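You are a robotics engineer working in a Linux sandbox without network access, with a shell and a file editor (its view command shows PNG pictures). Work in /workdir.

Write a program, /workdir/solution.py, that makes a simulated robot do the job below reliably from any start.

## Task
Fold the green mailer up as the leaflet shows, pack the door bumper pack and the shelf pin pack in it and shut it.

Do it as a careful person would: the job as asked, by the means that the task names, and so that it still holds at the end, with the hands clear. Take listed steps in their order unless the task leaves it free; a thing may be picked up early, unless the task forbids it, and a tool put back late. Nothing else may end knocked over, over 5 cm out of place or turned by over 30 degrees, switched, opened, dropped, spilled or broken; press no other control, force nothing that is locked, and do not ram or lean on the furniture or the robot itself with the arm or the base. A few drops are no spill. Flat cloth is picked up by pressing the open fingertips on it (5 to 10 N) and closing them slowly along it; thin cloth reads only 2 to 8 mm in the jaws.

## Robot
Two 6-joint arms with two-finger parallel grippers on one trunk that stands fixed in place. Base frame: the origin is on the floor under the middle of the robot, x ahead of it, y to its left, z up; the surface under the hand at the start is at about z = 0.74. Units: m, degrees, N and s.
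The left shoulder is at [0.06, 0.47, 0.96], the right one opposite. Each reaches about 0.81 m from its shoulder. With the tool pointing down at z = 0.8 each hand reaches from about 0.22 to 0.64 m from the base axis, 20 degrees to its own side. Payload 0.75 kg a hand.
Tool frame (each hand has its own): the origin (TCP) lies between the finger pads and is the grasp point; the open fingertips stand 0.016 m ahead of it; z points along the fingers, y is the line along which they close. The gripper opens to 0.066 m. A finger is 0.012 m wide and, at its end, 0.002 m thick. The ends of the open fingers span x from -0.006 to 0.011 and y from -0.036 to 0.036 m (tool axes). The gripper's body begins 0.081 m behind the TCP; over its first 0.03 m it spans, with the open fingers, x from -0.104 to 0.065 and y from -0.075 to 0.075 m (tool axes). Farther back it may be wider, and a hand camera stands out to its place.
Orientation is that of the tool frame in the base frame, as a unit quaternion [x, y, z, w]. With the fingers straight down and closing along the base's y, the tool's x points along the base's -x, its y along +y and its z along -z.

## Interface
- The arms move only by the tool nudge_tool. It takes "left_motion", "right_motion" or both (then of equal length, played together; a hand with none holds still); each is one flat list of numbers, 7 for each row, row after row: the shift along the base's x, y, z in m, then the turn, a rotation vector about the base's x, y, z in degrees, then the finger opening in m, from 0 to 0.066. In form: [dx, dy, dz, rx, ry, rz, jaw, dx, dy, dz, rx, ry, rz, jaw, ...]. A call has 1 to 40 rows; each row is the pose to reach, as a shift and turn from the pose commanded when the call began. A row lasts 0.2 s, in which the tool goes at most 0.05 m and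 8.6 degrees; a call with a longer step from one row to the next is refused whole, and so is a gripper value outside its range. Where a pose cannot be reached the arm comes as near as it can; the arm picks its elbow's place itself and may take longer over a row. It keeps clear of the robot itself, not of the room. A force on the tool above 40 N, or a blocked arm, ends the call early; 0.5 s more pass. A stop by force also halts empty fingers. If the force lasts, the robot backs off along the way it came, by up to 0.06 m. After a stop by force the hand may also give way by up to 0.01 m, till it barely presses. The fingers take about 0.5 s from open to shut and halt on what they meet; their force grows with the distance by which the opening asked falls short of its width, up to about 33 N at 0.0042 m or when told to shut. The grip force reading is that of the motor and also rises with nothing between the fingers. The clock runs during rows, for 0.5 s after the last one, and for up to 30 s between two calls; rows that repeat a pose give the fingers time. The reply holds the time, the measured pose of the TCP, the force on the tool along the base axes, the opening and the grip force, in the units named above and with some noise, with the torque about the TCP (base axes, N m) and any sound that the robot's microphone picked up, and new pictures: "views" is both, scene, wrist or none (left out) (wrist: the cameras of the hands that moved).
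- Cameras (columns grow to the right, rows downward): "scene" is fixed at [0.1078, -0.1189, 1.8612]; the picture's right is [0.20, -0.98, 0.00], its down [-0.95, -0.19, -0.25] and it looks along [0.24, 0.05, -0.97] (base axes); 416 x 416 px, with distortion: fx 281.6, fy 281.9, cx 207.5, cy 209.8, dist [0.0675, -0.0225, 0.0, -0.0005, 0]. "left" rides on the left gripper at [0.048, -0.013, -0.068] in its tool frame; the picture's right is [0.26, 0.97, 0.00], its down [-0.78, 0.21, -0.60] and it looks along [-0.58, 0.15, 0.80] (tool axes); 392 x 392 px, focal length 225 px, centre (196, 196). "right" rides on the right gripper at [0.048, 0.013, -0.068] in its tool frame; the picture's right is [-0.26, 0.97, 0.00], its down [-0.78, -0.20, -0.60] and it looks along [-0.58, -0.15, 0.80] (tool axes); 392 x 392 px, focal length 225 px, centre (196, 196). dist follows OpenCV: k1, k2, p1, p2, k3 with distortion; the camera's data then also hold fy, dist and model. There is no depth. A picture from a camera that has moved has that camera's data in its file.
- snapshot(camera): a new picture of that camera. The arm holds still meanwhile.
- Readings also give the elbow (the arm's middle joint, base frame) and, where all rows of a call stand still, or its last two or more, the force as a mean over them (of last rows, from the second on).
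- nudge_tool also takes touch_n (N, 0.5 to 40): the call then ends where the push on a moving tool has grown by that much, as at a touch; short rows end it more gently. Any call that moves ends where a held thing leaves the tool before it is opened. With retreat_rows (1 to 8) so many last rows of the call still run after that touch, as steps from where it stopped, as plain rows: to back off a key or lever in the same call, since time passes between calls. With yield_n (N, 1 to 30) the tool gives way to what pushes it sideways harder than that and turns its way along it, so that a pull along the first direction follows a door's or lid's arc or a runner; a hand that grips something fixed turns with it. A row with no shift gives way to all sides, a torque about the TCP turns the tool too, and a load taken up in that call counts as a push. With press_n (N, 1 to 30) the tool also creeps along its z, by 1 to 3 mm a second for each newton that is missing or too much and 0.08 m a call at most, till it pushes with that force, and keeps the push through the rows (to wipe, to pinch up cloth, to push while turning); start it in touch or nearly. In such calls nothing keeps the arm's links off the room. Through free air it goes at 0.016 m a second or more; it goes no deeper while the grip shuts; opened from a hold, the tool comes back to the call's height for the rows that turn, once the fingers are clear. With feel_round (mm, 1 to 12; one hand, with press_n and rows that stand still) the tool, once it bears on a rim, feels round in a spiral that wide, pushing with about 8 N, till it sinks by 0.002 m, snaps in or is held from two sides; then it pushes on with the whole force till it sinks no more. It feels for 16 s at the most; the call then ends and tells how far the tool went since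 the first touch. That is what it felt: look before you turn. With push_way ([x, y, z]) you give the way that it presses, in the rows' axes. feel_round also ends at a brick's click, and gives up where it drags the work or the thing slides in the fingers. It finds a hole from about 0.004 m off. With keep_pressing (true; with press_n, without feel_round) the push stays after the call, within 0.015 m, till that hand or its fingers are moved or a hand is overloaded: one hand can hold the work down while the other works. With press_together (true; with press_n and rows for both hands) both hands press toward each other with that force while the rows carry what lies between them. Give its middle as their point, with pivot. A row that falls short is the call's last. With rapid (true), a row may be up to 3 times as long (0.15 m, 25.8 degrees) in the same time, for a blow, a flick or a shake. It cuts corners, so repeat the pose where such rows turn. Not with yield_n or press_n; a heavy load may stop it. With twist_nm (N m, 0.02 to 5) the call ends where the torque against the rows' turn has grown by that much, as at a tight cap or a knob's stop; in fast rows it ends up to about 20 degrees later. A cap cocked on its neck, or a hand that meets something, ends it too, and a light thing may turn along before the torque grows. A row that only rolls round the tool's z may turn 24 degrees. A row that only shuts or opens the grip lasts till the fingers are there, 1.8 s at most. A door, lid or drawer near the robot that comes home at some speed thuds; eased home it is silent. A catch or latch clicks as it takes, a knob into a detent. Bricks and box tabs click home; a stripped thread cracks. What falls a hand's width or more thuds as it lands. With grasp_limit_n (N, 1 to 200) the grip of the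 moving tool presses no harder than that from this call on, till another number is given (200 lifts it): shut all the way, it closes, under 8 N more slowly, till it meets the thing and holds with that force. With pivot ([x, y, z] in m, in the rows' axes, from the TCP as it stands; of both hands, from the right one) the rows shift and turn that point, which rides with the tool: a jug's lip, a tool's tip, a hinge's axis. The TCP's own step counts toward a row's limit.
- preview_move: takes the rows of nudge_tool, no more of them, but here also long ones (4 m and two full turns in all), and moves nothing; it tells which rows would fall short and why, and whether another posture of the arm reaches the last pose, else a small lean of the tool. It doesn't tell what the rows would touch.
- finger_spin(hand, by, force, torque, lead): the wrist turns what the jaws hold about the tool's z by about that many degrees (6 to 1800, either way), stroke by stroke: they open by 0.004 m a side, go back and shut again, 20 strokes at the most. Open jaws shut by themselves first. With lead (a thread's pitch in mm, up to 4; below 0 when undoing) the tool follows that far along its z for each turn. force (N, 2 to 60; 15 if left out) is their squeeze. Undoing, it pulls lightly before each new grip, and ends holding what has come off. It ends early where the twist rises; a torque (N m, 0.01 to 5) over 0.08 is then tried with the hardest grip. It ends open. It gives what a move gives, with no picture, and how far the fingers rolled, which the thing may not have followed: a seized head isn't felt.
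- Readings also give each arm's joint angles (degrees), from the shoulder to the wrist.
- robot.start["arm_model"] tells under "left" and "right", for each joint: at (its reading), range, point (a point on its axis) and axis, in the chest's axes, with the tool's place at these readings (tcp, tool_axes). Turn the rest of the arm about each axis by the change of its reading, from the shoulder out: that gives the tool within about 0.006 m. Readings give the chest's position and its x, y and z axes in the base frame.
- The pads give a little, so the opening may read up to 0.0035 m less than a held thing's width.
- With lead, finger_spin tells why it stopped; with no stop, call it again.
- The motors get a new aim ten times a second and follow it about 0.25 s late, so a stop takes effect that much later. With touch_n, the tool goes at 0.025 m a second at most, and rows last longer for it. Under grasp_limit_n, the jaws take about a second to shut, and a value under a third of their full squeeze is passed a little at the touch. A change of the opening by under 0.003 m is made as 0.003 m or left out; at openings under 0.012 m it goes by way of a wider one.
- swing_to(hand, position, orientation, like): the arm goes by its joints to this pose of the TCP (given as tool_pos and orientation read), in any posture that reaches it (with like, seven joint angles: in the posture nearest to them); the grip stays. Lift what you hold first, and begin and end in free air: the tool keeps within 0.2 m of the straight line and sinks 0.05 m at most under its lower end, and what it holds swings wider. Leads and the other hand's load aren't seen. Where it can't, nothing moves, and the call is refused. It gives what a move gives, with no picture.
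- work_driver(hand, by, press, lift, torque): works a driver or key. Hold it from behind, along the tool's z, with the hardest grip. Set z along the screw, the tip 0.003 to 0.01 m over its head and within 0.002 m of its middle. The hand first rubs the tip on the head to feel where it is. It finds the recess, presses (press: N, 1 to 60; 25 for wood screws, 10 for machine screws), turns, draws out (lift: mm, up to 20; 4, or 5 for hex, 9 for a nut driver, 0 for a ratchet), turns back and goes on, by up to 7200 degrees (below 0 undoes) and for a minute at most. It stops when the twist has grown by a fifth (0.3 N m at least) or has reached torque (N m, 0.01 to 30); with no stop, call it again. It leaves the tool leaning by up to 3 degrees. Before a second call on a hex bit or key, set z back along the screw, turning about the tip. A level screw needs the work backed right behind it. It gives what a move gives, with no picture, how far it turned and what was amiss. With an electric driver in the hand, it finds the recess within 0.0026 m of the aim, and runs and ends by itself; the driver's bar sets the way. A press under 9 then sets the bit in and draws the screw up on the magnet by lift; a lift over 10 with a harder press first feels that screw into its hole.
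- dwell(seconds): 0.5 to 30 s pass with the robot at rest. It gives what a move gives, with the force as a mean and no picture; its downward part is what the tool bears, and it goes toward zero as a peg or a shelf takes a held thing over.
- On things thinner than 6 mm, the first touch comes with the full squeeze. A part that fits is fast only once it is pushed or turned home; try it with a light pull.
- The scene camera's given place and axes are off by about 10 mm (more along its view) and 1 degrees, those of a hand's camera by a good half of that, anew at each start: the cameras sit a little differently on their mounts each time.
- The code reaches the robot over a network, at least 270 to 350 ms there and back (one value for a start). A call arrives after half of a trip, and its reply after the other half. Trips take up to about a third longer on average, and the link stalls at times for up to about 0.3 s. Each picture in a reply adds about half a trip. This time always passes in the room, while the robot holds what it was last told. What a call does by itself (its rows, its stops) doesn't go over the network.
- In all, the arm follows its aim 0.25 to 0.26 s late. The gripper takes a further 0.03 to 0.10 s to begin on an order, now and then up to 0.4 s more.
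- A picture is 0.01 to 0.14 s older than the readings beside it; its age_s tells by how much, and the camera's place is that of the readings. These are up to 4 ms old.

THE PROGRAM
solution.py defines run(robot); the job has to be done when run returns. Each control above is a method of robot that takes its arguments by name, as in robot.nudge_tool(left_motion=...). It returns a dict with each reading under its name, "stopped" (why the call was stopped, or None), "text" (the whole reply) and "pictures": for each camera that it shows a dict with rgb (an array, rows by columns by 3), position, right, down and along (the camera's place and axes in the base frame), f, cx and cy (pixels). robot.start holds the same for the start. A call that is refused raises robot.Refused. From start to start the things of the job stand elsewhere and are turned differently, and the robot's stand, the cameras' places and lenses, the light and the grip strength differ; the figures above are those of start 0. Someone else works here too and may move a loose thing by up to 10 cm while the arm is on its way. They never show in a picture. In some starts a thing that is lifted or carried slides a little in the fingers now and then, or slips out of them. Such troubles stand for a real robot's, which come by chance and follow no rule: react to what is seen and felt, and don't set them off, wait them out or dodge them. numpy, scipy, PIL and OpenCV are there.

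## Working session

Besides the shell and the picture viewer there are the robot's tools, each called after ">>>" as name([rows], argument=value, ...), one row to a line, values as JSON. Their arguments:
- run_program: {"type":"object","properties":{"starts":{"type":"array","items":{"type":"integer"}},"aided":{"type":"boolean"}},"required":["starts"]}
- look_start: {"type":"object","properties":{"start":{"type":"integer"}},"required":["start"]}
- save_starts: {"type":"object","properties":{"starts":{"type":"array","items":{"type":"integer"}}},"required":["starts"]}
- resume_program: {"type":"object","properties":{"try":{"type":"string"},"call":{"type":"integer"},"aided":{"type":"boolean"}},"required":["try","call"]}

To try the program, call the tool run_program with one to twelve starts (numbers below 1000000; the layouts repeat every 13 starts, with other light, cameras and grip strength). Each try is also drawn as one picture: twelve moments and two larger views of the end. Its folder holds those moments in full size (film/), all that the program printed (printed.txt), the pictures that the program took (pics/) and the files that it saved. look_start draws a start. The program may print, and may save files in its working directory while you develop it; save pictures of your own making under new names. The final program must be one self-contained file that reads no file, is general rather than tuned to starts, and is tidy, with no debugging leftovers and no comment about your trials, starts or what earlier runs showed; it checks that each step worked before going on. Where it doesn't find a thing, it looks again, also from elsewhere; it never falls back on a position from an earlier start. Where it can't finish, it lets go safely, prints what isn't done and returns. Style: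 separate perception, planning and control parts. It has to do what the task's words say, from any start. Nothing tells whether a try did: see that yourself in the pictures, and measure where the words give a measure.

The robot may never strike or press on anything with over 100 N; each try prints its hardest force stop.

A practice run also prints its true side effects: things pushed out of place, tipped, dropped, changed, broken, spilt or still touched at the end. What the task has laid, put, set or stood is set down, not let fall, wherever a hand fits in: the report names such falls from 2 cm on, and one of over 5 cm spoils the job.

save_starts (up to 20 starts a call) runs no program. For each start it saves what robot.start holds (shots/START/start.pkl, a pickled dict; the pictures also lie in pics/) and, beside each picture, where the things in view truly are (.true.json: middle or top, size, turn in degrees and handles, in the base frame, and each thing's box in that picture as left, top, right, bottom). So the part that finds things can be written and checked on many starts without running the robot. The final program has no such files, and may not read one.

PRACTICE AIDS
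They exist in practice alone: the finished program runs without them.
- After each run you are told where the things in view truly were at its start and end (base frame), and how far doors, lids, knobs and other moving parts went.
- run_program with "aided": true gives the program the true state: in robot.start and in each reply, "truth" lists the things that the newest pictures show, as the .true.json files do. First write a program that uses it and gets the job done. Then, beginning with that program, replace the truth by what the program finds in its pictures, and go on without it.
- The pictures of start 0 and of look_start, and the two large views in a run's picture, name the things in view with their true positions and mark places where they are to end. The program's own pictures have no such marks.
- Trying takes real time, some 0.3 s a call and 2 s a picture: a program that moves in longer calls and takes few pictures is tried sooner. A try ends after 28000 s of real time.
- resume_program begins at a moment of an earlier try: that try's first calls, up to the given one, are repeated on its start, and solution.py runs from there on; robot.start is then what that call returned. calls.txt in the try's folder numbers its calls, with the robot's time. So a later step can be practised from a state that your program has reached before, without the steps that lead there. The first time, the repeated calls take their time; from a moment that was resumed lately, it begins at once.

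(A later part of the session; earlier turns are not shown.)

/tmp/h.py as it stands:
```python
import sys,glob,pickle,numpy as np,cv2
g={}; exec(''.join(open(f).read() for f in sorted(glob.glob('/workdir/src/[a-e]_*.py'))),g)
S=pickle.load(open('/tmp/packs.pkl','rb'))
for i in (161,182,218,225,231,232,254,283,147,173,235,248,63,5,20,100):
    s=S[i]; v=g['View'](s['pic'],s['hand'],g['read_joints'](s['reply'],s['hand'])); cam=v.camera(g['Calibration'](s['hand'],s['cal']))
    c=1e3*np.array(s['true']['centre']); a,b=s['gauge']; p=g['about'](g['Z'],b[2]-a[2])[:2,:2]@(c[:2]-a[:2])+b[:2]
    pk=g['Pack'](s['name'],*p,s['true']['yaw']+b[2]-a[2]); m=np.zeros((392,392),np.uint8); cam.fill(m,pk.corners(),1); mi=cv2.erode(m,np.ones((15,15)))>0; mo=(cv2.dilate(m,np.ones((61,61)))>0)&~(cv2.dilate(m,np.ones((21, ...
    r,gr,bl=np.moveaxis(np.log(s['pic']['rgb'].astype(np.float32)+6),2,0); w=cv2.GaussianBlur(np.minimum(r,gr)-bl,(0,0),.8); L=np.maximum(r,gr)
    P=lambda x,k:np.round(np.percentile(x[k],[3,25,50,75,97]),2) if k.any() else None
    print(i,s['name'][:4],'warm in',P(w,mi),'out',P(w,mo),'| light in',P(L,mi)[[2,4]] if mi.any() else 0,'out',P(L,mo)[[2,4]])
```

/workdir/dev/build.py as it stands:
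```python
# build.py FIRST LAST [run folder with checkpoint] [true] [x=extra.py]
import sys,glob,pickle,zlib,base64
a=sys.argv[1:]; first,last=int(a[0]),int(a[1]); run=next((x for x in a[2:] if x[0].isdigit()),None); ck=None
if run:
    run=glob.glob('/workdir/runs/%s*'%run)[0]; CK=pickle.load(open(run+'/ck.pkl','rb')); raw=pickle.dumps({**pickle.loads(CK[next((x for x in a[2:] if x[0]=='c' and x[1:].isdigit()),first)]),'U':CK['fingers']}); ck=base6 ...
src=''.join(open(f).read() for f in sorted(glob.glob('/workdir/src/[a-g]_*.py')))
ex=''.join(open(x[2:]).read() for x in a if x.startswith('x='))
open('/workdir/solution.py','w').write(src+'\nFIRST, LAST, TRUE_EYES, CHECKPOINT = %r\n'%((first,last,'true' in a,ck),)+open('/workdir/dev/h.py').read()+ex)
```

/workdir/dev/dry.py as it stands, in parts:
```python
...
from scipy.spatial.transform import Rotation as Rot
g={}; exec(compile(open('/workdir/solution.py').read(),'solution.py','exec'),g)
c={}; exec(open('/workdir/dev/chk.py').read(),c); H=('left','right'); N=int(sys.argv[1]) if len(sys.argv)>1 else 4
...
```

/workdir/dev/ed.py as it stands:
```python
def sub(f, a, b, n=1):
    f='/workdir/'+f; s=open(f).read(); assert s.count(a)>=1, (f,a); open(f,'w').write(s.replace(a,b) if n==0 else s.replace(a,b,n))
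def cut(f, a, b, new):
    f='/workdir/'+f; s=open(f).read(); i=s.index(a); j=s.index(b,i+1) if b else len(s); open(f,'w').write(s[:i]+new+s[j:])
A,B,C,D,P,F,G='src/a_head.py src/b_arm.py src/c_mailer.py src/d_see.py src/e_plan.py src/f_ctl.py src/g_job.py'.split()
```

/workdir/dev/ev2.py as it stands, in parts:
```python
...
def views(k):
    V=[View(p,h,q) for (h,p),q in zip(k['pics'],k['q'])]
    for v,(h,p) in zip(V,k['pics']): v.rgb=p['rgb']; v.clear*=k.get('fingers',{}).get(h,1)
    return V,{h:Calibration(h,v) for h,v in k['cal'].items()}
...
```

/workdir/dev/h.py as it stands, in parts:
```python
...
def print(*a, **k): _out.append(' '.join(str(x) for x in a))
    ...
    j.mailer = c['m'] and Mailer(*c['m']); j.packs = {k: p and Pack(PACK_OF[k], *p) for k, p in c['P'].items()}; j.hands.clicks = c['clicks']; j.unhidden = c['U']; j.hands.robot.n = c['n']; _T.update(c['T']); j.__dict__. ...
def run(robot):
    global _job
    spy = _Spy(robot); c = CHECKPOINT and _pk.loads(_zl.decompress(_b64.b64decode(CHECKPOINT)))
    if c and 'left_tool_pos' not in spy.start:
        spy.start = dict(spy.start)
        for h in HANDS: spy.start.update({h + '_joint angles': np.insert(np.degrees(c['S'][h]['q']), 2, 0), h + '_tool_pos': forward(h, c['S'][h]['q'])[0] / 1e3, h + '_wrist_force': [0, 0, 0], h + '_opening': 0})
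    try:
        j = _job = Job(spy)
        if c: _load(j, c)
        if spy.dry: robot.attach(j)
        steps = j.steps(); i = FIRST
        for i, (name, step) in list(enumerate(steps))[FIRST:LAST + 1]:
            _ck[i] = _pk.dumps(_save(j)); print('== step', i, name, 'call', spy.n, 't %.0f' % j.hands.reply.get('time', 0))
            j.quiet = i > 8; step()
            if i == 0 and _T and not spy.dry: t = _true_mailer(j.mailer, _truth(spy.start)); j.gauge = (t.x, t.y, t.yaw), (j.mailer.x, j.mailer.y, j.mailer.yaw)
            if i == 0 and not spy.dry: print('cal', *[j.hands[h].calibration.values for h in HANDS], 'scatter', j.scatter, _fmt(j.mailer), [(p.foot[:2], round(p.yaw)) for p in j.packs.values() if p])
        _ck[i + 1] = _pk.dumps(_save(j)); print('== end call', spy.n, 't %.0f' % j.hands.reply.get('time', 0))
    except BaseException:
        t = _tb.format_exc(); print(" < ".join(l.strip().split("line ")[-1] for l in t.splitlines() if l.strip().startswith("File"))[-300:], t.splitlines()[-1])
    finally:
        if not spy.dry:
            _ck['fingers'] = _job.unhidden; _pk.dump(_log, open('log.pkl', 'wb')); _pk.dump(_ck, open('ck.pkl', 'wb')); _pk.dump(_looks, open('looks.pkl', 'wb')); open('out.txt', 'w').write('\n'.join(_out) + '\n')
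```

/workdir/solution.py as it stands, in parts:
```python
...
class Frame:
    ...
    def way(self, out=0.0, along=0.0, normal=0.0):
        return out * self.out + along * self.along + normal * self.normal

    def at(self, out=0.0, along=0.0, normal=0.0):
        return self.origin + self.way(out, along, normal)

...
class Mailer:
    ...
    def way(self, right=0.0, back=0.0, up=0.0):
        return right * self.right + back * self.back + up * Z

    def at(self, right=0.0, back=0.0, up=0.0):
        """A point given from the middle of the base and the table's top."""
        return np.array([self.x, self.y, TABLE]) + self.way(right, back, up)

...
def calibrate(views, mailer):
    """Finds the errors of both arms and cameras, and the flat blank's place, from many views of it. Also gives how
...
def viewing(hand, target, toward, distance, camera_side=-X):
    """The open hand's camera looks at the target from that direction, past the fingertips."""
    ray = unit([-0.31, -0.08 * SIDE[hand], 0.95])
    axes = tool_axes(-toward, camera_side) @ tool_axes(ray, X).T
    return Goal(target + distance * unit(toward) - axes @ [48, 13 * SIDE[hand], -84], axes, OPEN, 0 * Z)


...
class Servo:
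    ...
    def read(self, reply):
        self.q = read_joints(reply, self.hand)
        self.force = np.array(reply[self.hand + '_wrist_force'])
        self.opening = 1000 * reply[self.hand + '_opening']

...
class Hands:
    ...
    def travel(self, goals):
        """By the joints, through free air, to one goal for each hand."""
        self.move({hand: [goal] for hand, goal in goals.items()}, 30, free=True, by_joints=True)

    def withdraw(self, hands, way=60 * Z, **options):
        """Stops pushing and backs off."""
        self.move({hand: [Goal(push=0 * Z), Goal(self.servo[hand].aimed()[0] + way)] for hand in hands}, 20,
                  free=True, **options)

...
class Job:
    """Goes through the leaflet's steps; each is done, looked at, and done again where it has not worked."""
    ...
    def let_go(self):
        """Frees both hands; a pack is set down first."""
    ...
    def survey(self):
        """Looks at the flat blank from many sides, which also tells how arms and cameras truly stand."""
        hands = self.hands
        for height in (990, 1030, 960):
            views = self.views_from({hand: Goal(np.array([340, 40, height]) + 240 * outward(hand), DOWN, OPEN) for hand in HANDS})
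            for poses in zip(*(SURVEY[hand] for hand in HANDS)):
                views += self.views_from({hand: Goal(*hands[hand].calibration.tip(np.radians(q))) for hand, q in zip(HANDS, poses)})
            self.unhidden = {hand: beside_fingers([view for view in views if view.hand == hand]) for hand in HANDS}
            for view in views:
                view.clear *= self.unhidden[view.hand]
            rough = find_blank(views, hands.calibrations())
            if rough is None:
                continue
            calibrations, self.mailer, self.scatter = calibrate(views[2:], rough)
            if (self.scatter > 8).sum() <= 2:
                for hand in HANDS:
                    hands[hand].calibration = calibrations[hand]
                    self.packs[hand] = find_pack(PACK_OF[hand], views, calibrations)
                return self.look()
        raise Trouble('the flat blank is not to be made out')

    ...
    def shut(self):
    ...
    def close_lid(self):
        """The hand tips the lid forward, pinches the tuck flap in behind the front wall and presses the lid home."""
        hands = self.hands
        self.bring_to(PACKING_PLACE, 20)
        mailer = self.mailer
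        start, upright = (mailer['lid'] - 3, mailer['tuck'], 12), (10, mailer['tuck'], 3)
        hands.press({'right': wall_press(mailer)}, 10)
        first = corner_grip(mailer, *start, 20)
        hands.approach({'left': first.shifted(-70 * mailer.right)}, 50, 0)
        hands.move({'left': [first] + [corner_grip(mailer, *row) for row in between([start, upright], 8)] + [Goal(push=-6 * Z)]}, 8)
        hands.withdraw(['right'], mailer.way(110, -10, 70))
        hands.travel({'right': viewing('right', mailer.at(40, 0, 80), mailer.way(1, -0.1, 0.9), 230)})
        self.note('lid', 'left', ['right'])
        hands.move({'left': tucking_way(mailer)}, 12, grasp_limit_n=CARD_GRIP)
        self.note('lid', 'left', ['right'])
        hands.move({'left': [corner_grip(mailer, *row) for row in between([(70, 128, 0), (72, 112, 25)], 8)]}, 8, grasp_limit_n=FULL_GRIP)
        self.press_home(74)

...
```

>>> resume_program(try="063_start66", call=310, aided=true)

```text
start 66: the program ran to its end; ended at 1101 s after 41 calls; force stops 0; side effects: none; picture: runs/064_start66/film.png
truly, at the start (base frame, m): green mailer middle [0.271, 0.039, 0.741], turned -101.0 degrees; door bumper pack middle [0.37, -0.211, 0.749], turned 131.0 degrees; green mailer inside top [0.275, 0.039, 0.743], turned -101.0 degrees; shelf pin pack middle [0.575, 0.235, 0.749], turned -8.0 degrees; green mailer right back ear middle [0.339, -0.105, 0.741], turned to 0.0 degrees (shut 90.0, open 0.0); green mailer right outer wall middle [0.245, -0.093, 0.741], turned to 0.0 degrees (shut 90.0, open 0.0); green mailer right wall top middle [0.239, -0.128, 0.741], turned to 0.0 degrees (shut 90.0, open 0.0); green mailer right lid wing middle [0.436, -0.11, 0.741], turned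 to 0.0 degrees (shut 90.0, open 0.0); green mailer right inner wall middle [0.232, -0.161, 0.741], turned to 0.0 degrees (shut 90.0, open 0.0); green mailer back wall middle [0.365, 0.021, 0.741], turned to -0.0 degrees (shut 90.0, open 0.0); green mailer left outer wall middle [0.296, 0.172, 0.741], turned to 0.0 degrees (shut 90.0, open 0.0); green mailer left wall top middle [0.303, 0.206, 0.741], turned to 0.0 degrees (shut 90.0, open 0.0); green mailer left back ear middle [0.388, 0.148, 0.741], turned to 0.0 degrees (shut 90.0, open 0.0); green mailer left inner wall middle [0.309, 0.24, 0.741], turned to 0.0 degrees (shut 90.0, open 0.0); green mailer lid middle [0.457, 0.003, 0.741], turned to -0.0 degrees (shut 90.0, open 0.0); green mailer left front ear middle [0.203, 0.183, 0.741], turned to -0.0 degrees (shut 90.0, open 0.0)
truly, at the end (base frame, m): green mailer middle [0.368, 0.073, 0.741], turned -93.0 degrees; door bumper pack middle [0.359, -0.379, 0.749], turned 180.0 degrees; green mailer inside top [0.372, 0.072, 0.743], turned -93.0 degrees; shelf pin pack middle [0.348, 0.447, 0.749], turned 179.0 degrees; green mailer right lid wing middle [0.463, -0.047, 0.858], turned to 0.1 degrees (shut 90.0, open 0.0); green mailer right wall top middle [0.364, -0.028, 0.805], turned to 82.5 degrees (shut 90.0, open 0.0); green mailer tuck flap middle [0.518, 0.066, 0.931], turned to -1.3 degrees (shut 90.0, open 0.0); green mailer left wall top middle [0.373, 0.173, 0.805], turned to 80.3 degrees (shut 90.0, open 0.0); green mailer left lid wing middle [0.47, 0.183, 0.859], turned to 7.7 degrees (shut 90.0, open 0.0); green mailer lid middle [0.467, 0.068, 0.857], turned to -33.2 degrees (shut 90.0, open 0.0); green mailer left front ear middle [0.338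, 0.174, 0.771], turned to 89.6 degrees (shut 90.0, open 0.0); green mailer right outer wall middle [0.364, -0.031, 0.773], turned to 89.6 degrees (shut 90.0, open 0.0); green mailer right inner wall middle [0.364, -0.024, 0.774], turned to 96.8 degrees (shut 90.0, open 0.0); green mailer left outer wall middle [0.373, 0.176, 0.773], turned to 89.6 degrees (shut 90.0, open 0.0); green mailer left inner wall middle [0.373, 0.169, 0.775], turned to 99.0 degrees (shut 90.0, open 0.0); green mailer front wall middle [0.305, 0.075, 0.773], turned to 90.7 degrees (shut 90.0, open 0.0)
truly, parts that move: green mailer right back ear turns from 90 (shut) to 0 (open) degrees: 0 at the start, -28.5 to 152.7 on the way, 89.6 at the end; green mailer right outer wall turns from 90 (shut) to 0 (open) degrees: 0 at the start, -0.3 to 90.5 on the way, 89.6 at the end; green mailer right wall top turns from 90 (shut) to 0 (open) degrees: 0 at the start, -0.7 to 82.7 on the way, 82.5 at the end; green mailer right lid wing turns from 90 (shut) to 0 (open) degrees: 0 at the start, 0 to 0.1 on the way, 0.1 at the end; green mailer right inner wall turns from 90 (shut) to 0 (open) degrees: 0 at the start, 0 to 115.6 on the way, 96.8 at the end; green mailer back wall turns from 90 (shut) to 0 (open) degrees: -0 at the start, -0.1 to 104.1 on the way, 89.6 at the end; green mailer left outer wall turns from 90 (shut) to 0 (open) degrees: 0 at the start, 0 to 91.8 on the way, 89.6 at the end; green mailer left wall top turns from 90 (shut) to 0 (open) degrees: 0 at the start, -0.1 to 98.1 on the way, 80.3 at the end
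```

```bash
cd /workdir; python3 dev/o.py 064 w=170; cat /tmp/ev.txt | tail -16
```

```text
# 064_start66
== 7 c310
sound 314  click, click
316 top @369 77 -91.9 front=91 back=90 lid=-34 lfe=89 lbe=89 rbe=90 ro=89.9 rt=82.7 ri=97.7 | miss [ 0.1 0.8 -0 ] F [-1.1 1.1 23.6] op 0.0
320 S2 @367 79 -92.0 front=91 back=89 lid=-33 lfe=89 lbe=89 lo=48 lt=2 lw=10 rfe=94 rbe=90 | mf0.05 e-1.5 1.0 -0.1 rfe+4
== 8 c320
331 up @369 78 -91.9 lo=90.4 lt=73.6 li=12 lw=8 | miss [-3.4 1.8 -0.1] F [-2.4 -2.2 2.3] op 61.4
341 over @369 76 -92.1 lt=98.0 li=57 | miss [2.1 1.7 3.1] F [-2.5 -1.6 3.3] op 30.2
344 shut @367 77 -92.2 lt=69.4 li=110.7 | miss [1.2 0.2 1.9] F [ 3.1 2.7 -2.5] op 8.4
sound 345  click, click
351 S2 @366 77 -92.5 | mf0.05 e-1.0 0.8 -0.2 rfe+4
== end call 351 t 1100
625 1.1s x +0.1±4.3 max 39 | y -0.0±2.6 max 25 | yaw +0.1±0.8 max 9 | f% +4.2±4.9 max 26 | front -0.6±2.3 max 15 | front ear +0.1±1.7 max 15 | wing +0.7±2.5 max 15 | lid +1.1±2.3 max 33 | back ear -0.1±1.6 max 13 | back -0.4±1.6 max 5 | over -1.2±9.8 max 64 | outer +0.7±7.0 max 35 | tuck +0.0±0.8 max 2
```

```bash
cd /workdir; cat > /tmp/p4.py <<'EOF'
exec(open('/workdir/dev/ed.py').read())
sub(G,'''        hands.withdraw(['right'], mailer.way(110, -10, 70))
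        hands.travel({'right': viewing('right', mailer.at(40, 0, 80), mailer.way(1, -0.1, 0.9), 230)})
''','''        hands.withdraw(['right'], mailer.way(110, -10, 70))
        hands.withdraw(['right'], mailer.way(110, 40, 20))
''')
sub(G,'calibrations, self.mailer, self.scatter = calibrate(views[2:], rough)\n            if (self.scatter > 8)','calibrations, self.mailer, scatter = calibrate(views[2:], rough)\n            if (scatter > 8)')
sub('dev/h.py',"'scatter', j.scatter, ","")
open('/workdir/src/h_run.py','w').write('''

def run(robot):
    job = Job(robot)
    steps = job.steps()
    for number, (_, step) in enumerate(steps):
        try:
            step()
        except (Trouble, robot.Refused, np.linalg.LinAlgError) as trouble:
            with suppress(Trouble):
                job.let_go()
            print('Stopped, as %s. Not done: %s.' % (trouble, '; '.join(name for name, _ in steps[number:])))
            return
    print('The mailer is folded, packed and shut.')
''')
EOF
python3 /tmp/p4.py
cat > dev/final.py <<'EOF'
# final.py: solution.py from src/, without the notes
import glob,re,ast
parts=[re.sub(r'(?m)^ *self\.note\(.*\n','',open(f).read()).strip('\n') for f in sorted(glob.glob('/workdir/src/[a-h]_*.py'))]
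s='\n\n\n'.join(parts)+'\n'; open('/workdir/solution.py','w').write(s); t=ast.parse(s)
names=[n.name for n in ast.walk(t) if isinstance(n,(ast.FunctionDef,ast.ClassDef))]+[x.id for n in t.body if isinstance(n,ast.Assign) for x in ast.walk(n.targets[0]) if isinstance(x,ast.Name)]
print(len(s.splitlines()),'lines; unused:',[n for n in names if len(re.findall(r'\b%s\b'%n,s))<2 and not n.startswith('__')],'| longest',max(map(len,s.splitlines())),'| over 125:',sum(len(l)>125 for l in s.splitlines()))
EOF
python3 dev/build.py 0 12; python3 dev/dry.py 4 | tail -14 | cut -c1-230; python3 dev/final.py; python3 -m pyflakes solution.py
```

```text
   245 wings>bend_wing hands.withdraw([hand], 75 * SIDE[hand] * mailer.ri :: r.fing/rw 1
== step 11 put the packs in call 320 t 1014
   252 pack>bring_to>carry hands.move({hand: [Goal(jaw=0)] + [Goal()] * 3}) :: l.tip/front -1
   253 pack>bring_to>carry hands.move({hand: [wall_pinch(mailer, hand).shifte :: l.tip/lo -1 l.tip/lt 0 l.tip/lfe -1 l.fing/lt 1 l.fing/li -1 l.tip/front -1 l.fing/front -1
   254 pack>bring_to>carry hands.move({hand: [wall_pinch(self.mailer, hand).s :: l.tip/front -1
   281 pack>put_down hands.move({hand: [goal, Goal(), Goal(jaw=min(hand :: r.carr/rt 9 r.carr/ri 9
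== step 12 shut the lid call 373 t 1131
   287 shut>close_lid hands.press({'right': wall_press(mailer)}, 10) :: r.tip/front -0
   292 shut>close_lid hands.move({'left': [first] + [corner_grip(mailer, :: r.tip/front -0 l.tip/lid -1 l.tip/tuck -1 l.fing/lw -1 l.fing/lid -1
   293 shut>close_lid hands.withdraw(['right'], mailer.way(110, -10, 70) :: l.fing/lw -1 r.tip/front -0
   294 shut>close_lid hands.withdraw(['right'], mailer.way(110, 40, 20)) :: l.fing/lw -1
   296 shut>close_lid hands.move({'left': [corner_grip(mailer, *row) for :: l.tip/front 1
== end call 399 t 1220
dry 303 calls 1220 s
1807 lines; unused: [] | longest 148 | over 125: 31
python3.13: No module named pyflakes
```

```bash
cd /workdir; python3 - <<'EOF'
exec(open('/workdir/dev/ed.py').read())
sub(G,'''        hands.withdraw(['right'], mailer.way(110, -10, 70))
        hands.withdraw(['right'], mailer.way(110, 40, 20))
''','''        hands.withdraw(['right'], mailer.way(190, -15, 120))
''')
EOF
python3 dev/build.py 0 12; python3 dev/dry.py 7 q=1 off=-15,-10,0 | tail -8 | cut -c1-200; python3 dev/final.py; python3 -c "
import ast;ast.parse(open('solution.py').read())"; grep -n "note" solution.py; cp solution.py dev/final_v1.py
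```

```text
   5 survey>views_from  :: r/LEAFLET 19
   41 place_blank>bring_to>drag  :: r/elbowHI 5
1884, in run < 1471, in place_blank < 1445, in bring_to < 1284, in achieve Trouble: it did not work in 6 tries
dry 84 calls 284 s
1806 lines; unused: [] | longest 148 | over 125: 31
```

```bash
cd /workdir; python3 dev/build.py 0 12; python3 dev/dry.py 7 q=1 off=-6,-6,0 | tail -8 | cut -c1-200; python3 dev/final.py
```

```text
   5 survey>views_from  :: r/LEAFLET 19
   41 place_blank>bring_to>drag  :: r/elbowHI 5
   125 ears>push_ears  :: r/LEAFLET 22
   126 ears>push_ears  :: r/HULL 12 r/LEAFLET 21 r/elbow5 18
   245 wings>bend_wing  :: r/LEAFLET 22
dry 302 calls 1219 s
1806 lines; unused: [] | longest 148 | over 125: 31
```

>>> run_program(starts=[104,105,106,107,108,109,110,111,112,113,114,116])

```text
start 104: the program ran to its end; ended at 1430 s after 444 calls; force stops 0; side effects: none; picture: runs/065_start104/film.png
truly, at the start (base frame, m): green mailer middle [0.355, 0.027, 0.741], turned -66.0 degrees; door bumper pack middle [0.399, -0.295, 0.749], turned 178.0 degrees; green mailer inside top [0.359, 0.029, 0.743], turned -66.0 degrees; shelf pin pack middle [0.365, 0.353, 0.749], turned 111.0 degrees; green mailer right front ear middle [0.323, -0.129, 0.741], turned to -0.0 degrees (shut 90.0, open 0.0); green mailer right outer wall middle [0.411, -0.095, 0.741], turned to 0.0 degrees (shut 90.0, open 0.0); green mailer right wall top middle [0.425, -0.127, 0.741], turned to 0.0 degrees (shut 90.0, open 0.0); green mailer right inner wall middle [0.44, -0.158, 0.741], turned to 0.0 degrees (shut 90.0, open 0.0); green mailer front wall middle [0.269, -0.012, 0.741], turned to 0.0 degrees (shut 90.0, open 0.0); green mailer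 right back ear middle [0.494, -0.051, 0.741], turned to 0.0 degrees (shut 90.0, open 0.0); green mailer back wall middle [0.442, 0.067, 0.741], turned to -0.0 degrees (shut 90.0, open 0.0); green mailer left outer wall middle [0.3, 0.15, 0.741], turned to 0.0 degrees (shut 90.0, open 0.0); green mailer left wall top middle [0.285, 0.182, 0.741], turned to 0.0 degrees (shut 90.0, open 0.0); green mailer left back ear middle [0.388, 0.184, 0.741], turned to 0.0 degrees (shut 90.0, open 0.0); green mailer left inner wall middle [0.271, 0.213, 0.741], turned to 0.0 degrees (shut 90.0, open 0.0); green mailer left front ear middle [0.216, 0.106, 0.741], turned to -0.0 degrees (shut 90.0, open 0.0)
truly, at the end (base frame, m): green mailer right wall top middle [0.362, -0.103, 0.805], turned to 78.2 degrees (shut 90.0, open 0.0); green mailer left wall top middle [0.344, 0.097, 0.805], turned to 81.1 degrees (shut 90.0, open 0.0); green mailer left lid wing middle [0.345, 0.087, 0.779], turned to 92.5 degrees (shut 90.0, open 0.0); green mailer right lid wing middle [0.361, -0.094, 0.779], turned to 93.3 degrees (shut 90.0, open 0.0); green mailer left outer wall middle [0.344, 0.1, 0.773], turned to 89.6 degrees (shut 90.0, open 0.0); green mailer left inner wall middle [0.345, 0.093, 0.775], turned to 98.1 degrees (shut 90.0, open 0.0); green mailer right outer wall middle [0.362, -0.106, 0.773], turned to 89.7 degrees (shut 90.0, open 0.0); green mailer right inner wall middle [0.362, -0.099, 0.775], turned to 101.0 degrees (shut 90.0, open 0.0); green mailer lid middle [0.354, -0.003, 0.802], turned to 91.0 degrees (shut 90.0, open 0.0); green mailer front wall middle [0.289, -0.009, 0.773], turned to 89.3 degrees (shut 90.0, open 0.0); green mailer tuck flap middle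 [0.292, -0.009, 0.772], turned to 88.6 degrees (shut 90.0, open 0.0); green mailer back wall middle [0.416, 0.002, 0.773], turned to 91.1 degrees (shut 90.0, open 0.0); mailer leaflet middle [0.645, -0.445, 0.873], turned -96.0 degrees
truly, parts that move: green mailer right front ear turns from 90 (shut) to 0 (open) degrees: -0 at the start, -51.6 to 155.2 on the way, 89.6 at the end; green mailer right outer wall turns from 90 (shut) to 0 (open) degrees: 0 at the start, -0.2 to 90.4 on the way, 89.7 at the end; green mailer right wall top turns from 90 (shut) to 0 (open) degrees: 0 at the start, -0.6 to 79.9 on the way, 78.2 at the end; green mailer right inner wall turns from 90 (shut) to 0 (open) degrees: 0 at the start, 0 to 118.8 on the way, 101 at the end; green mailer front wall turns from 90 (shut) to 0 (open) degrees: 0 at the start, 0 to 152.8 on the way, 89.3 at the end; green mailer right back ear turns from 90 (shut) to 0 (open) degrees: 0 at the start, -44.3 to 152 on the way, 89.6 at the end; green mailer back wall turns from 90 (shut) to 0 (open) degrees: -0 at the start, -0 to 102.4 on the way, 91.1 at the end; green mailer left outer wall turns from 90 (shut) to 0 (open) degrees: 0 at the start, 0 to 90.4 on the way, 89.6 at the end
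The mailer is folded, packed and shut.

start 105: the program ran to its end; ended at 1461 s after 458 calls; force stops 0; side effects: none; picture: runs/065_start105/film.png
truly, at the start (base frame, m): green mailer middle [0.271, 0.039, 0.741], turned -101.0 degrees; door bumper pack middle [0.37, -0.211, 0.749], turned 131.0 degrees; green mailer inside top [0.275, 0.039, 0.743], turned -101.0 degrees; shelf pin pack middle [0.575, 0.235, 0.749], turned -8.0 degrees; green mailer right back ear middle [0.339, -0.105, 0.741], turned to 0.0 degrees (shut 90.0, open 0.0); green mailer right outer wall middle [0.245, -0.093, 0.741], turned to 0.0 degrees (shut 90.0, open 0.0); green mailer right wall top middle [0.239, -0.128, 0.741], turned to 0.0 degrees (shut 90.0, open 0.0); green mailer right lid wing middle [0.436, -0.11, 0.741], turned to 0.0 degrees (shut 90.0, open 0.0); green mailer right inner wall middle [0.232, -0.161, 0.741], turned to 0.0 degrees (shut 90.0, open 0.0); green mailer back wall middle [0.365, 0.021, 0.741], turned to -0.0 degrees (shut 90.0, open 0.0); green mailer left inner wall middle [0.309, 0.24, 0.741], turned to 0.0 degrees (shut 90.0, open 0.0); green mailer left wall top middle [0.303, 0.206, 0.741], turned to 0.0 degrees (shut 90.0, open 0.0); green mailer left back ear middle [0.388, 0.148, 0.741], turned to 0.0 degrees (shut 90.0, open 0.0); green mailer left outer wall middle [0.296, 0.172, 0.741], turned to 0.0 degrees (shut 90.0, open 0.0); green mailer lid middle [0.457, 0.003, 0.741], turned to -0.0 degrees (shut 90.0, open 0.0); green mailer left lid wing middle [0.48, 0.117, 0.741], turned to 0.0 degrees (shut 90.0, open 0.0)
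truly, at the end (base frame, m): green mailer right wall top middle [0.368, -0.113, 0.805], turned to 78.7 degrees (shut 90.0, open 0.0); green mailer left wall top middle [0.36, 0.087, 0.805], turned to 80.0 degrees (shut 90.0, open 0.0); green mailer left lid wing middle [0.36, 0.078, 0.779], turned to 91.8 degrees (shut 90.0, open 0.0); green mailer right lid wing middle [0.368, -0.104, 0.779], turned to 92.5 degrees (shut 90.0, open 0.0); green mailer left outer wall middle [0.359, 0.09, 0.773], turned to 89.6 degrees (shut 90.0, open 0.0); green mailer left inner wall middle [0.36, 0.083, 0.775], turned to 99.3 degrees (shut 90.0, open 0.0); green mailer right outer wall middle [0.368, -0.117, 0.773], turned to 89.7 degrees (shut 90.0, open 0.0); green mailer right inner wall middle [0.368, -0.11, 0.775], turned to 100.5 degrees (shut 90.0, open 0.0); green mailer lid middle [0.365, -0.013, 0.802], turned to 91.4 degrees (shut 90.0, open 0.0); green mailer front wall middle [0.3, -0.016, 0.773], turned to 89.4 degrees (shut 90.0, open 0.0); green mailer tuck flap middle [0.303, -0.016, 0.772], turned to 88.1 degrees (shut 90.0, open 0.0); green mailer back wall middle [0.427, -0.011, 0.773], turned to 90.7 degrees (shut 90.0, open 0.0); mailer leaflet middle [0.643, -0.347, 0.873], turned -79.0 degrees
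truly, parts that move: green mailer right back ear turns from 90 (shut) to 0 (open) degrees: 0 at the start, -44.2 to 153.3 on the way, 89.6 at the end; green mailer right outer wall turns from 90 (shut) to 0 (open) degrees: 0 at the start, -0.1 to 90.5 on the way, 89.7 at the end; green mailer right wall top turns from 90 (shut) to 0 (open) degrees: 0 at the start, -0.3 to 80.2 on the way, 78.7 at the end; green mailer right lid wing turns from 90 (shut) to 0 (open) degrees: 0 at the start, 0 to 157.5 on the way, 92.5 at the end; green mailer right inner wall turns from 90 (shut) to 0 (open) degrees: 0 at the start, 0 to 117.9 on the way, 100.5 at the end; green mailer back wall turns from 90 (shut) to 0 (open) degrees: -0 at the start, -0 to 104 on the way, 90.7 at the end; green mailer left inner wall turns from 90 (shut) to 0 (open) degrees: 0 at the start, 0 to 116.7 on the way, 99.3 at the end; green mailer left wall top turns from 90 (shut) to 0 (open) degrees: 0 at the start, 0 to 97.8 on the way, 80 at the end
The mailer is folded, packed and shut.

start 106: the program ran to its end; ended at 1458 s after 448 calls; force stops 0; side effects: none; picture: runs/065_start106/film.png
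truly, at the start (base frame, m): green mailer middle [0.391, 0.169, 0.741], turned -59.0 degrees; door bumper pack middle [0.458, -0.232, 0.749], turned -157.0 degrees; green mailer inside top [0.394, 0.171, 0.743], turned -59.0 degrees; shelf pin pack middle [0.522, 0.496, 0.749], turned 164.0 degrees; green mailer left back ear middle [0.404, 0.328, 0.741], turned to 0.0 degrees (shut 90.0, open 0.0); green mailer left lid wing middle [0.493, 0.367, 0.741], turned to 0.0 degrees (shut 90.0, open 0.0); green mailer left outer wall middle [0.321, 0.284, 0.741], turned to 0.0 degrees (shut 90.0, open 0.0); green mailer right front ear middle [0.378, 0.01, 0.741], turned to -0.0 degrees (shut 90.0, open 0.0); green mailer left wall top middle [0.302, 0.314, 0.741], turned to 0.0 degrees (shut 90.0, open 0.0); green mailer front wall middle [0.31, 0.119, 0.741], turned to 0.0 degrees (shut 90.0, open 0.0); green mailer left inner wall middle [0.285, 0.343, 0.741], turned to 0.0 degrees (shut 90.0, open 0.0); green mailer back wall middle [0.473, 0.219, 0.741], turned to -0.0 degrees (shut 90.0, open 0.0); green mailer lid middle [0.553, 0.268, 0.741], turned to -0.0 degrees (shut 90.0, open 0.0); green mailer right outer wall middle [0.461, 0.054, 0.741], turned to 0.0 degrees (shut 90.0, open 0.0); green mailer left front ear middle [0.243, 0.229, 0.741], turned to -0.0 degrees (shut 90.0, open 0.0); green mailer right wall top middle [0.48, 0.024, 0.741], turned to 0.0 degrees (shut 90.0, open 0.0)
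truly, at the end (base frame, m): green mailer right wall top middle [0.365, -0.111, 0.805], turned to 78.6 degrees (shut 90.0, open 0.0); green mailer left wall top middle [0.357, 0.089, 0.805], turned to 81.0 degrees (shut 90.0, open 0.0); green mailer left lid wing middle [0.358, 0.08, 0.779], turned to 92.3 degrees (shut 90.0, open 0.0); green mailer right lid wing middle [0.365, -0.101, 0.779], turned to 93.5 degrees (shut 90.0, open 0.0); green mailer left outer wall middle [0.357, 0.093, 0.773], turned to 89.6 degrees (shut 90.0, open 0.0); green mailer left inner wall middle [0.357, 0.086, 0.775], turned to 98.2 degrees (shut 90.0, open 0.0); green mailer right inner wall middle [0.365, -0.107, 0.775], turned to 100.6 degrees (shut 90.0, open 0.0); green mailer right outer wall middle [0.365, -0.114, 0.773], turned to 89.7 degrees (shut 90.0, open 0.0); green mailer lid middle [0.362, -0.011, 0.802], turned to 91.3 degrees (shut 90.0, open 0.0); green mailer front wall middle [0.297, -0.013, 0.773], turned to 89.4 degrees (shut 90.0, open 0.0); green mailer tuck flap middle [0.3, -0.013, 0.772], turned to 88.3 degrees (shut 90.0, open 0.0); green mailer back wall middle [0.424, -0.008, 0.773], turned to 90.8 degrees (shut 90.0, open 0.0); mailer leaflet middle [0.682, -0.278, 0.873], turned -93.0 degrees
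truly, parts that move: green mailer left back ear turns from 90 (shut) to 0 (open) degrees: 0 at the start, -34.4 to 147.6 on the way, 89.6 at the end; green mailer left lid wing turns from 90 (shut) to 0 (open) degrees: 0 at the start, -9.6 to 156.4 on the way, 92.3 at the end; green mailer left outer wall turns from 90 (shut) to 0 (open) degrees: 0 at the start, 0 to 90.5 on the way, 89.6 at the end; green mailer right front ear turns from 90 (shut) to 0 (open) degrees: -0 at the start, -52.6 to 162.3 on the way, 89.6 at the end; green mailer left wall top turns from 90 (shut) to 0 (open) degrees: 0 at the start, -0.4 to 98.4 on the way, 81 at the end; green mailer front wall turns from 90 (shut) to 0 (open) degrees: 0 at the start, 0 to 153.1 on the way, 89.4 at the end; green mailer left inner wall turns from 90 (shut) to 0 (open) degrees: 0 at the start, 0 to 112.9 on the way, 98.2 at the end; green mailer back wall turns from 90 (shut) to 0 (open) degrees: -0 at the start, -0 to 105.3 on the way, 90.8 at the end
The mailer is folded, packed and shut.

start 107: the program ran to its end; ended at 1435 s after 436 calls; force stops 0; side effects: none; picture: runs/065_start107/film.png
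truly, at the start (base frame, m): green mailer middle [0.32, -0.081, 0.741], turned -81.0 degrees; door bumper pack middle [0.381, -0.388, 0.749], turned 30.0 degrees; green mailer inside top [0.324, -0.081, 0.743], turned -81.0 degrees; shelf pin pack middle [0.485, 0.216, 0.749], turned -20.0 degrees; green mailer right inner wall middle [0.352, -0.283, 0.741], turned to 0.0 degrees (shut 90.0, open 0.0); green mailer right wall top middle [0.347, -0.249, 0.741], turned to 0.0 degrees (shut 90.0, open 0.0); green mailer left outer wall middle [0.298, 0.052, 0.741], turned to 0.0 degrees (shut 90.0, open 0.0); green mailer left wall top middle [0.293, 0.086, 0.741], turned to 0.0 degrees (shut 90.0, open 0.0); green mailer left front ear middle [0.206, 0.031, 0.741], turned to -0.0 degrees (shut 90.0, open 0.0); green mailer right outer wall middle [0.341, -0.215, 0.741], turned to 0.0 degrees (shut 90.0, open 0.0); green mailer left inner wall middle [0.287, 0.12, 0.741], turned to 0.0 degrees (shut 90.0, open 0.0); green mailer right back ear middle [0.433, -0.193, 0.741], turned to 0.0 degrees (shut 90.0, open 0.0); green mailer left back ear middle [0.392, 0.061, 0.741], turned to 0.0 degrees (shut 90.0, open 0.0); green mailer front wall middle [0.226, -0.096, 0.741], turned to 0.0 degrees (shut 90.0, open 0.0); green mailer right front ear middle [0.247, -0.223, 0.741], turned to -0.0 degrees (shut 90.0, open 0.0); mailer leaflet middle [0.655, -0.468, 0.873], turned -79.0 degrees
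truly, at the end (base frame, m): green mailer right wall top middle [0.363, -0.114, 0.805], turned to 81.9 degrees (shut 90.0, open 0.0); green mailer left wall top middle [0.355, 0.086, 0.805], turned to 81.6 degrees (shut 90.0, open 0.0); green mailer right lid wing middle [0.362, -0.106, 0.779], turned to 91.4 degrees (shut 90.0, open 0.0); green mailer left lid wing middle [0.356, 0.076, 0.779], turned to 93.1 degrees (shut 90.0, open 0.0); green mailer left outer wall middle [0.355, 0.089, 0.773], turned to 89.6 degrees (shut 90.0, open 0.0); green mailer right outer wall middle [0.363, -0.118, 0.773], turned to 89.6 degrees (shut 90.0, open 0.0); green mailer left inner wall middle [0.355, 0.082, 0.774], turned to 97.7 degrees (shut 90.0, open 0.0); green mailer right inner wall middle [0.362, -0.111, 0.774], turned to 97.3 degrees (shut 90.0, open 0.0); green mailer lid middle [0.359, -0.014, 0.802], turned to 91.2 degrees (shut 90.0, open 0.0); green mailer front wall middle [0.295, -0.017, 0.773], turned to 89.4 degrees (shut 90.0, open 0.0); green mailer tuck flap middle [0.298, -0.017, 0.772], turned to 88.4 degrees (shut 90.0, open 0.0); green mailer back wall middle [0.422, -0.012, 0.773], turned to 91.0 degrees (shut 90.0, open 0.0)
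truly, parts that move: green mailer right inner wall turns from 90 (shut) to 0 (open) degrees: 0 at the start, 0 to 114.6 on the way, 97.3 at the end; green mailer right wall top turns from 90 (shut) to 0 (open) degrees: 0 at the start, -0.8 to 98.2 on the way, 81.9 at the end; green mailer left outer wall turns from 90 (shut) to 0 (open) degrees: 0 at the start, 0 to 91.5 on the way, 89.6 at the end; green mailer left wall top turns from 90 (shut) to 0 (open) degrees: 0 at the start, -0.1 to 98.1 on the way, 81.6 at the end; green mailer left front ear turns from 90 (shut) to 0 (open) degrees: -0 at the start, -42.7 to 149.7 on the way, 89.6 at the end; green mailer right outer wall turns from 90 (shut) to 0 (open) degrees: 0 at the start, -0.8 to 90.5 on the way, 89.6 at the end; green mailer left inner wall turns from 90 (shut) to 0 (open) degrees: 0 at the start, 0 to 115.2 on the way, 97.7 at the end; green mailer right back ear turns from 90 (shut) to 0 (open) degrees: 0 at the start, -40 to 152.3 on the way, 89.6 at the end
The mailer is folded, packed and shut.

start 108: the program ran to its end; ended at 1445 s after 453 calls; force stops 0; side effects: none; picture: runs/065_start108/film.png
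truly, at the start (base frame, m): green mailer middle [0.334, 0.038, 0.741], turned -94.0 degrees; door bumper pack middle [0.454, -0.21, 0.749], turned 110.0 degrees; green mailer inside top [0.338, 0.038, 0.743], turned -94.0 degrees; shelf pin pack middle [0.48, 0.357, 0.749], turned -172.0 degrees; green mailer right outer wall middle [0.323, -0.097, 0.741], turned to 0.0 degrees (shut 90.0, open 0.0); green mailer right wall top middle [0.321, -0.131, 0.741], turned to 0.0 degrees (shut 90.0, open 0.0); green mailer right back ear middle [0.418, -0.097, 0.741], turned to 0.0 degrees (shut 90.0, open 0.0); green mailer right inner wall middle [0.318, -0.166, 0.741], turned to 0.0 degrees (shut 90.0, open 0.0); green mailer right front ear middle [0.23, -0.083, 0.741], turned to -0.0 degrees (shut 90.0, open 0.0); green mailer back wall middle [0.429, 0.031, 0.741], turned to -0.0 degrees (shut 90.0, open 0.0); green mailer front wall middle [0.239, 0.045, 0.741], turned to 0.0 degrees (shut 90.0, open 0.0); green mailer right lid wing middle [0.515, -0.092, 0.741], turned to 0.0 degrees (shut 90.0, open 0.0); green mailer left outer wall middle [0.344, 0.173, 0.741], turned to 0.0 degrees (shut 90.0, open 0.0); green mailer lid middle [0.523, 0.024, 0.741], turned to -0.0 degrees (shut 90.0, open 0.0); green mailer left wall top middle [0.347, 0.207, 0.741], turned to 0.0 degrees (shut 90.0, open 0.0); green mailer left front ear middle [0.249, 0.173, 0.741], turned to -0.0 degrees (shut 90.0, open 0.0)
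truly, at the end (base frame, m): green mailer right wall top middle [0.347, -0.103, 0.805], turned to 78.5 degrees (shut 90.0, open 0.0); green mailer left wall top middle [0.332, 0.097, 0.805], turned to 81.2 degrees (shut 90.0, open 0.0); green mailer left lid wing middle [0.333, 0.089, 0.779], turned to 89.3 degrees (shut 90.0, open 0.0); green mailer right lid wing middle [0.346, -0.094, 0.779], turned to 92.3 degrees (shut 90.0, open 0.0); green mailer left outer wall middle [0.332, 0.1, 0.773], turned to 89.6 degrees (shut 90.0, open 0.0); green mailer left inner wall middle [0.333, 0.093, 0.775], turned to 98.0 degrees (shut 90.0, open 0.0); green mailer right outer wall middle [0.347, -0.106, 0.773], turned to 89.7 degrees (shut 90.0, open 0.0); green mailer right inner wall middle [0.346, -0.099, 0.775], turned to 100.8 degrees (shut 90.0, open 0.0); green mailer lid middle [0.34, -0.003, 0.802], turned to 91.1 degrees (shut 90.0, open 0.0); green mailer front wall middle [0.275, -0.007, 0.773], turned to 89.4 degrees (shut 90.0, open 0.0); green mailer tuck flap middle [0.278, -0.007, 0.772], turned to 88.5 degrees (shut 90.0, open 0.0); green mailer back wall middle [0.403, 0.002, 0.773], turned to 91.0 degrees (shut 90.0, open 0.0); mailer leaflet middle [0.674, -0.296, 0.873], turned -100.0 degrees
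truly, parts that move: green mailer right outer wall turns from 90 (shut) to 0 (open) degrees: 0 at the start, -0.5 to 90.5 on the way, 89.7 at the end; green mailer right wall top turns from 90 (shut) to 0 (open) degrees: 0 at the start, -0.3 to 79.7 on the way, 78.5 at the end; green mailer right back ear turns from 90 (shut) to 0 (open) degrees: 0 at the start, -61.6 to 150.5 on the way, 89.6 at the end; green mailer right inner wall turns from 90 (shut) to 0 (open) degrees: 0 at the start, 0 to 117.4 on the way, 100.8 at the end; green mailer right front ear turns from 90 (shut) to 0 (open) degrees: -0 at the start, -58.9 to 158 on the way, 89.6 at the end; green mailer back wall turns from 90 (shut) to 0 (open) degrees: -0 at the start, -0 to 100.6 on the way, 91 at the end; green mailer front wall turns from 90 (shut) to 0 (open) degrees: 0 at the start, 0 to 155 on the way, 89.4 at the end; green mailer right lid wing turns from 90 (shut) to 0 (open) degrees: 0 at the start, 0 to 156.5 on the way, 92.3 at the end
The mailer is folded, packed and shut.

start 109: the program ran to its end; ended at 328 s after 121 calls; force stops 0; side effects: none; picture: runs/065_start109/film.png
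truly, at the start (base frame, m): green mailer middle [0.369, 0.166, 0.741], turned -81.0 degrees; door bumper pack middle [0.478, -0.191, 0.749], turned 8.0 degrees; green mailer inside top [0.373, 0.167, 0.743], turned -81.0 degrees; shelf pin pack middle [0.604, 0.399, 0.749], turned -91.0 degrees; green mailer right front ear middle [0.296, 0.025, 0.741], turned to -0.0 degrees (shut 90.0, open 0.0); green mailer right wall top middle [0.396, -0.001, 0.741], turned to 0.0 degrees (shut 90.0, open 0.0); green mailer right inner wall middle [0.401, -0.035, 0.741], turned to 0.0 degrees (shut 90.0, open 0.0); green mailer right outer wall middle [0.39, 0.033, 0.741], turned to 0.0 degrees (shut 90.0, open 0.0); green mailer left back ear middle [0.442, 0.308, 0.741], turned to 0.0 degrees (shut 90.0, open 0.0); green mailer left outer wall middle [0.347, 0.3, 0.741], turned to 0.0 degrees (shut 90.0, open 0.0); green mailer left wall top middle [0.342, 0.334, 0.741], turned to 0.0 degrees (shut 90.0, open 0.0); green mailer left inner wall middle [0.337, 0.368, 0.741], turned to 0.0 degrees (shut 90.0, open 0.0); green mailer front wall middle [0.275, 0.151, 0.741], turned to 0.0 degrees (shut 90.0, open 0.0); green mailer left front ear middle [0.255, 0.279, 0.741], turned to -0.0 degrees (shut 90.0, open 0.0); green mailer left lid wing middle [0.539, 0.311, 0.741], turned to 0.0 degrees (shut 90.0, open 0.0); green mailer back wall middle [0.463, 0.182, 0.741], turned to -0.0 degrees (shut 90.0, open 0.0)
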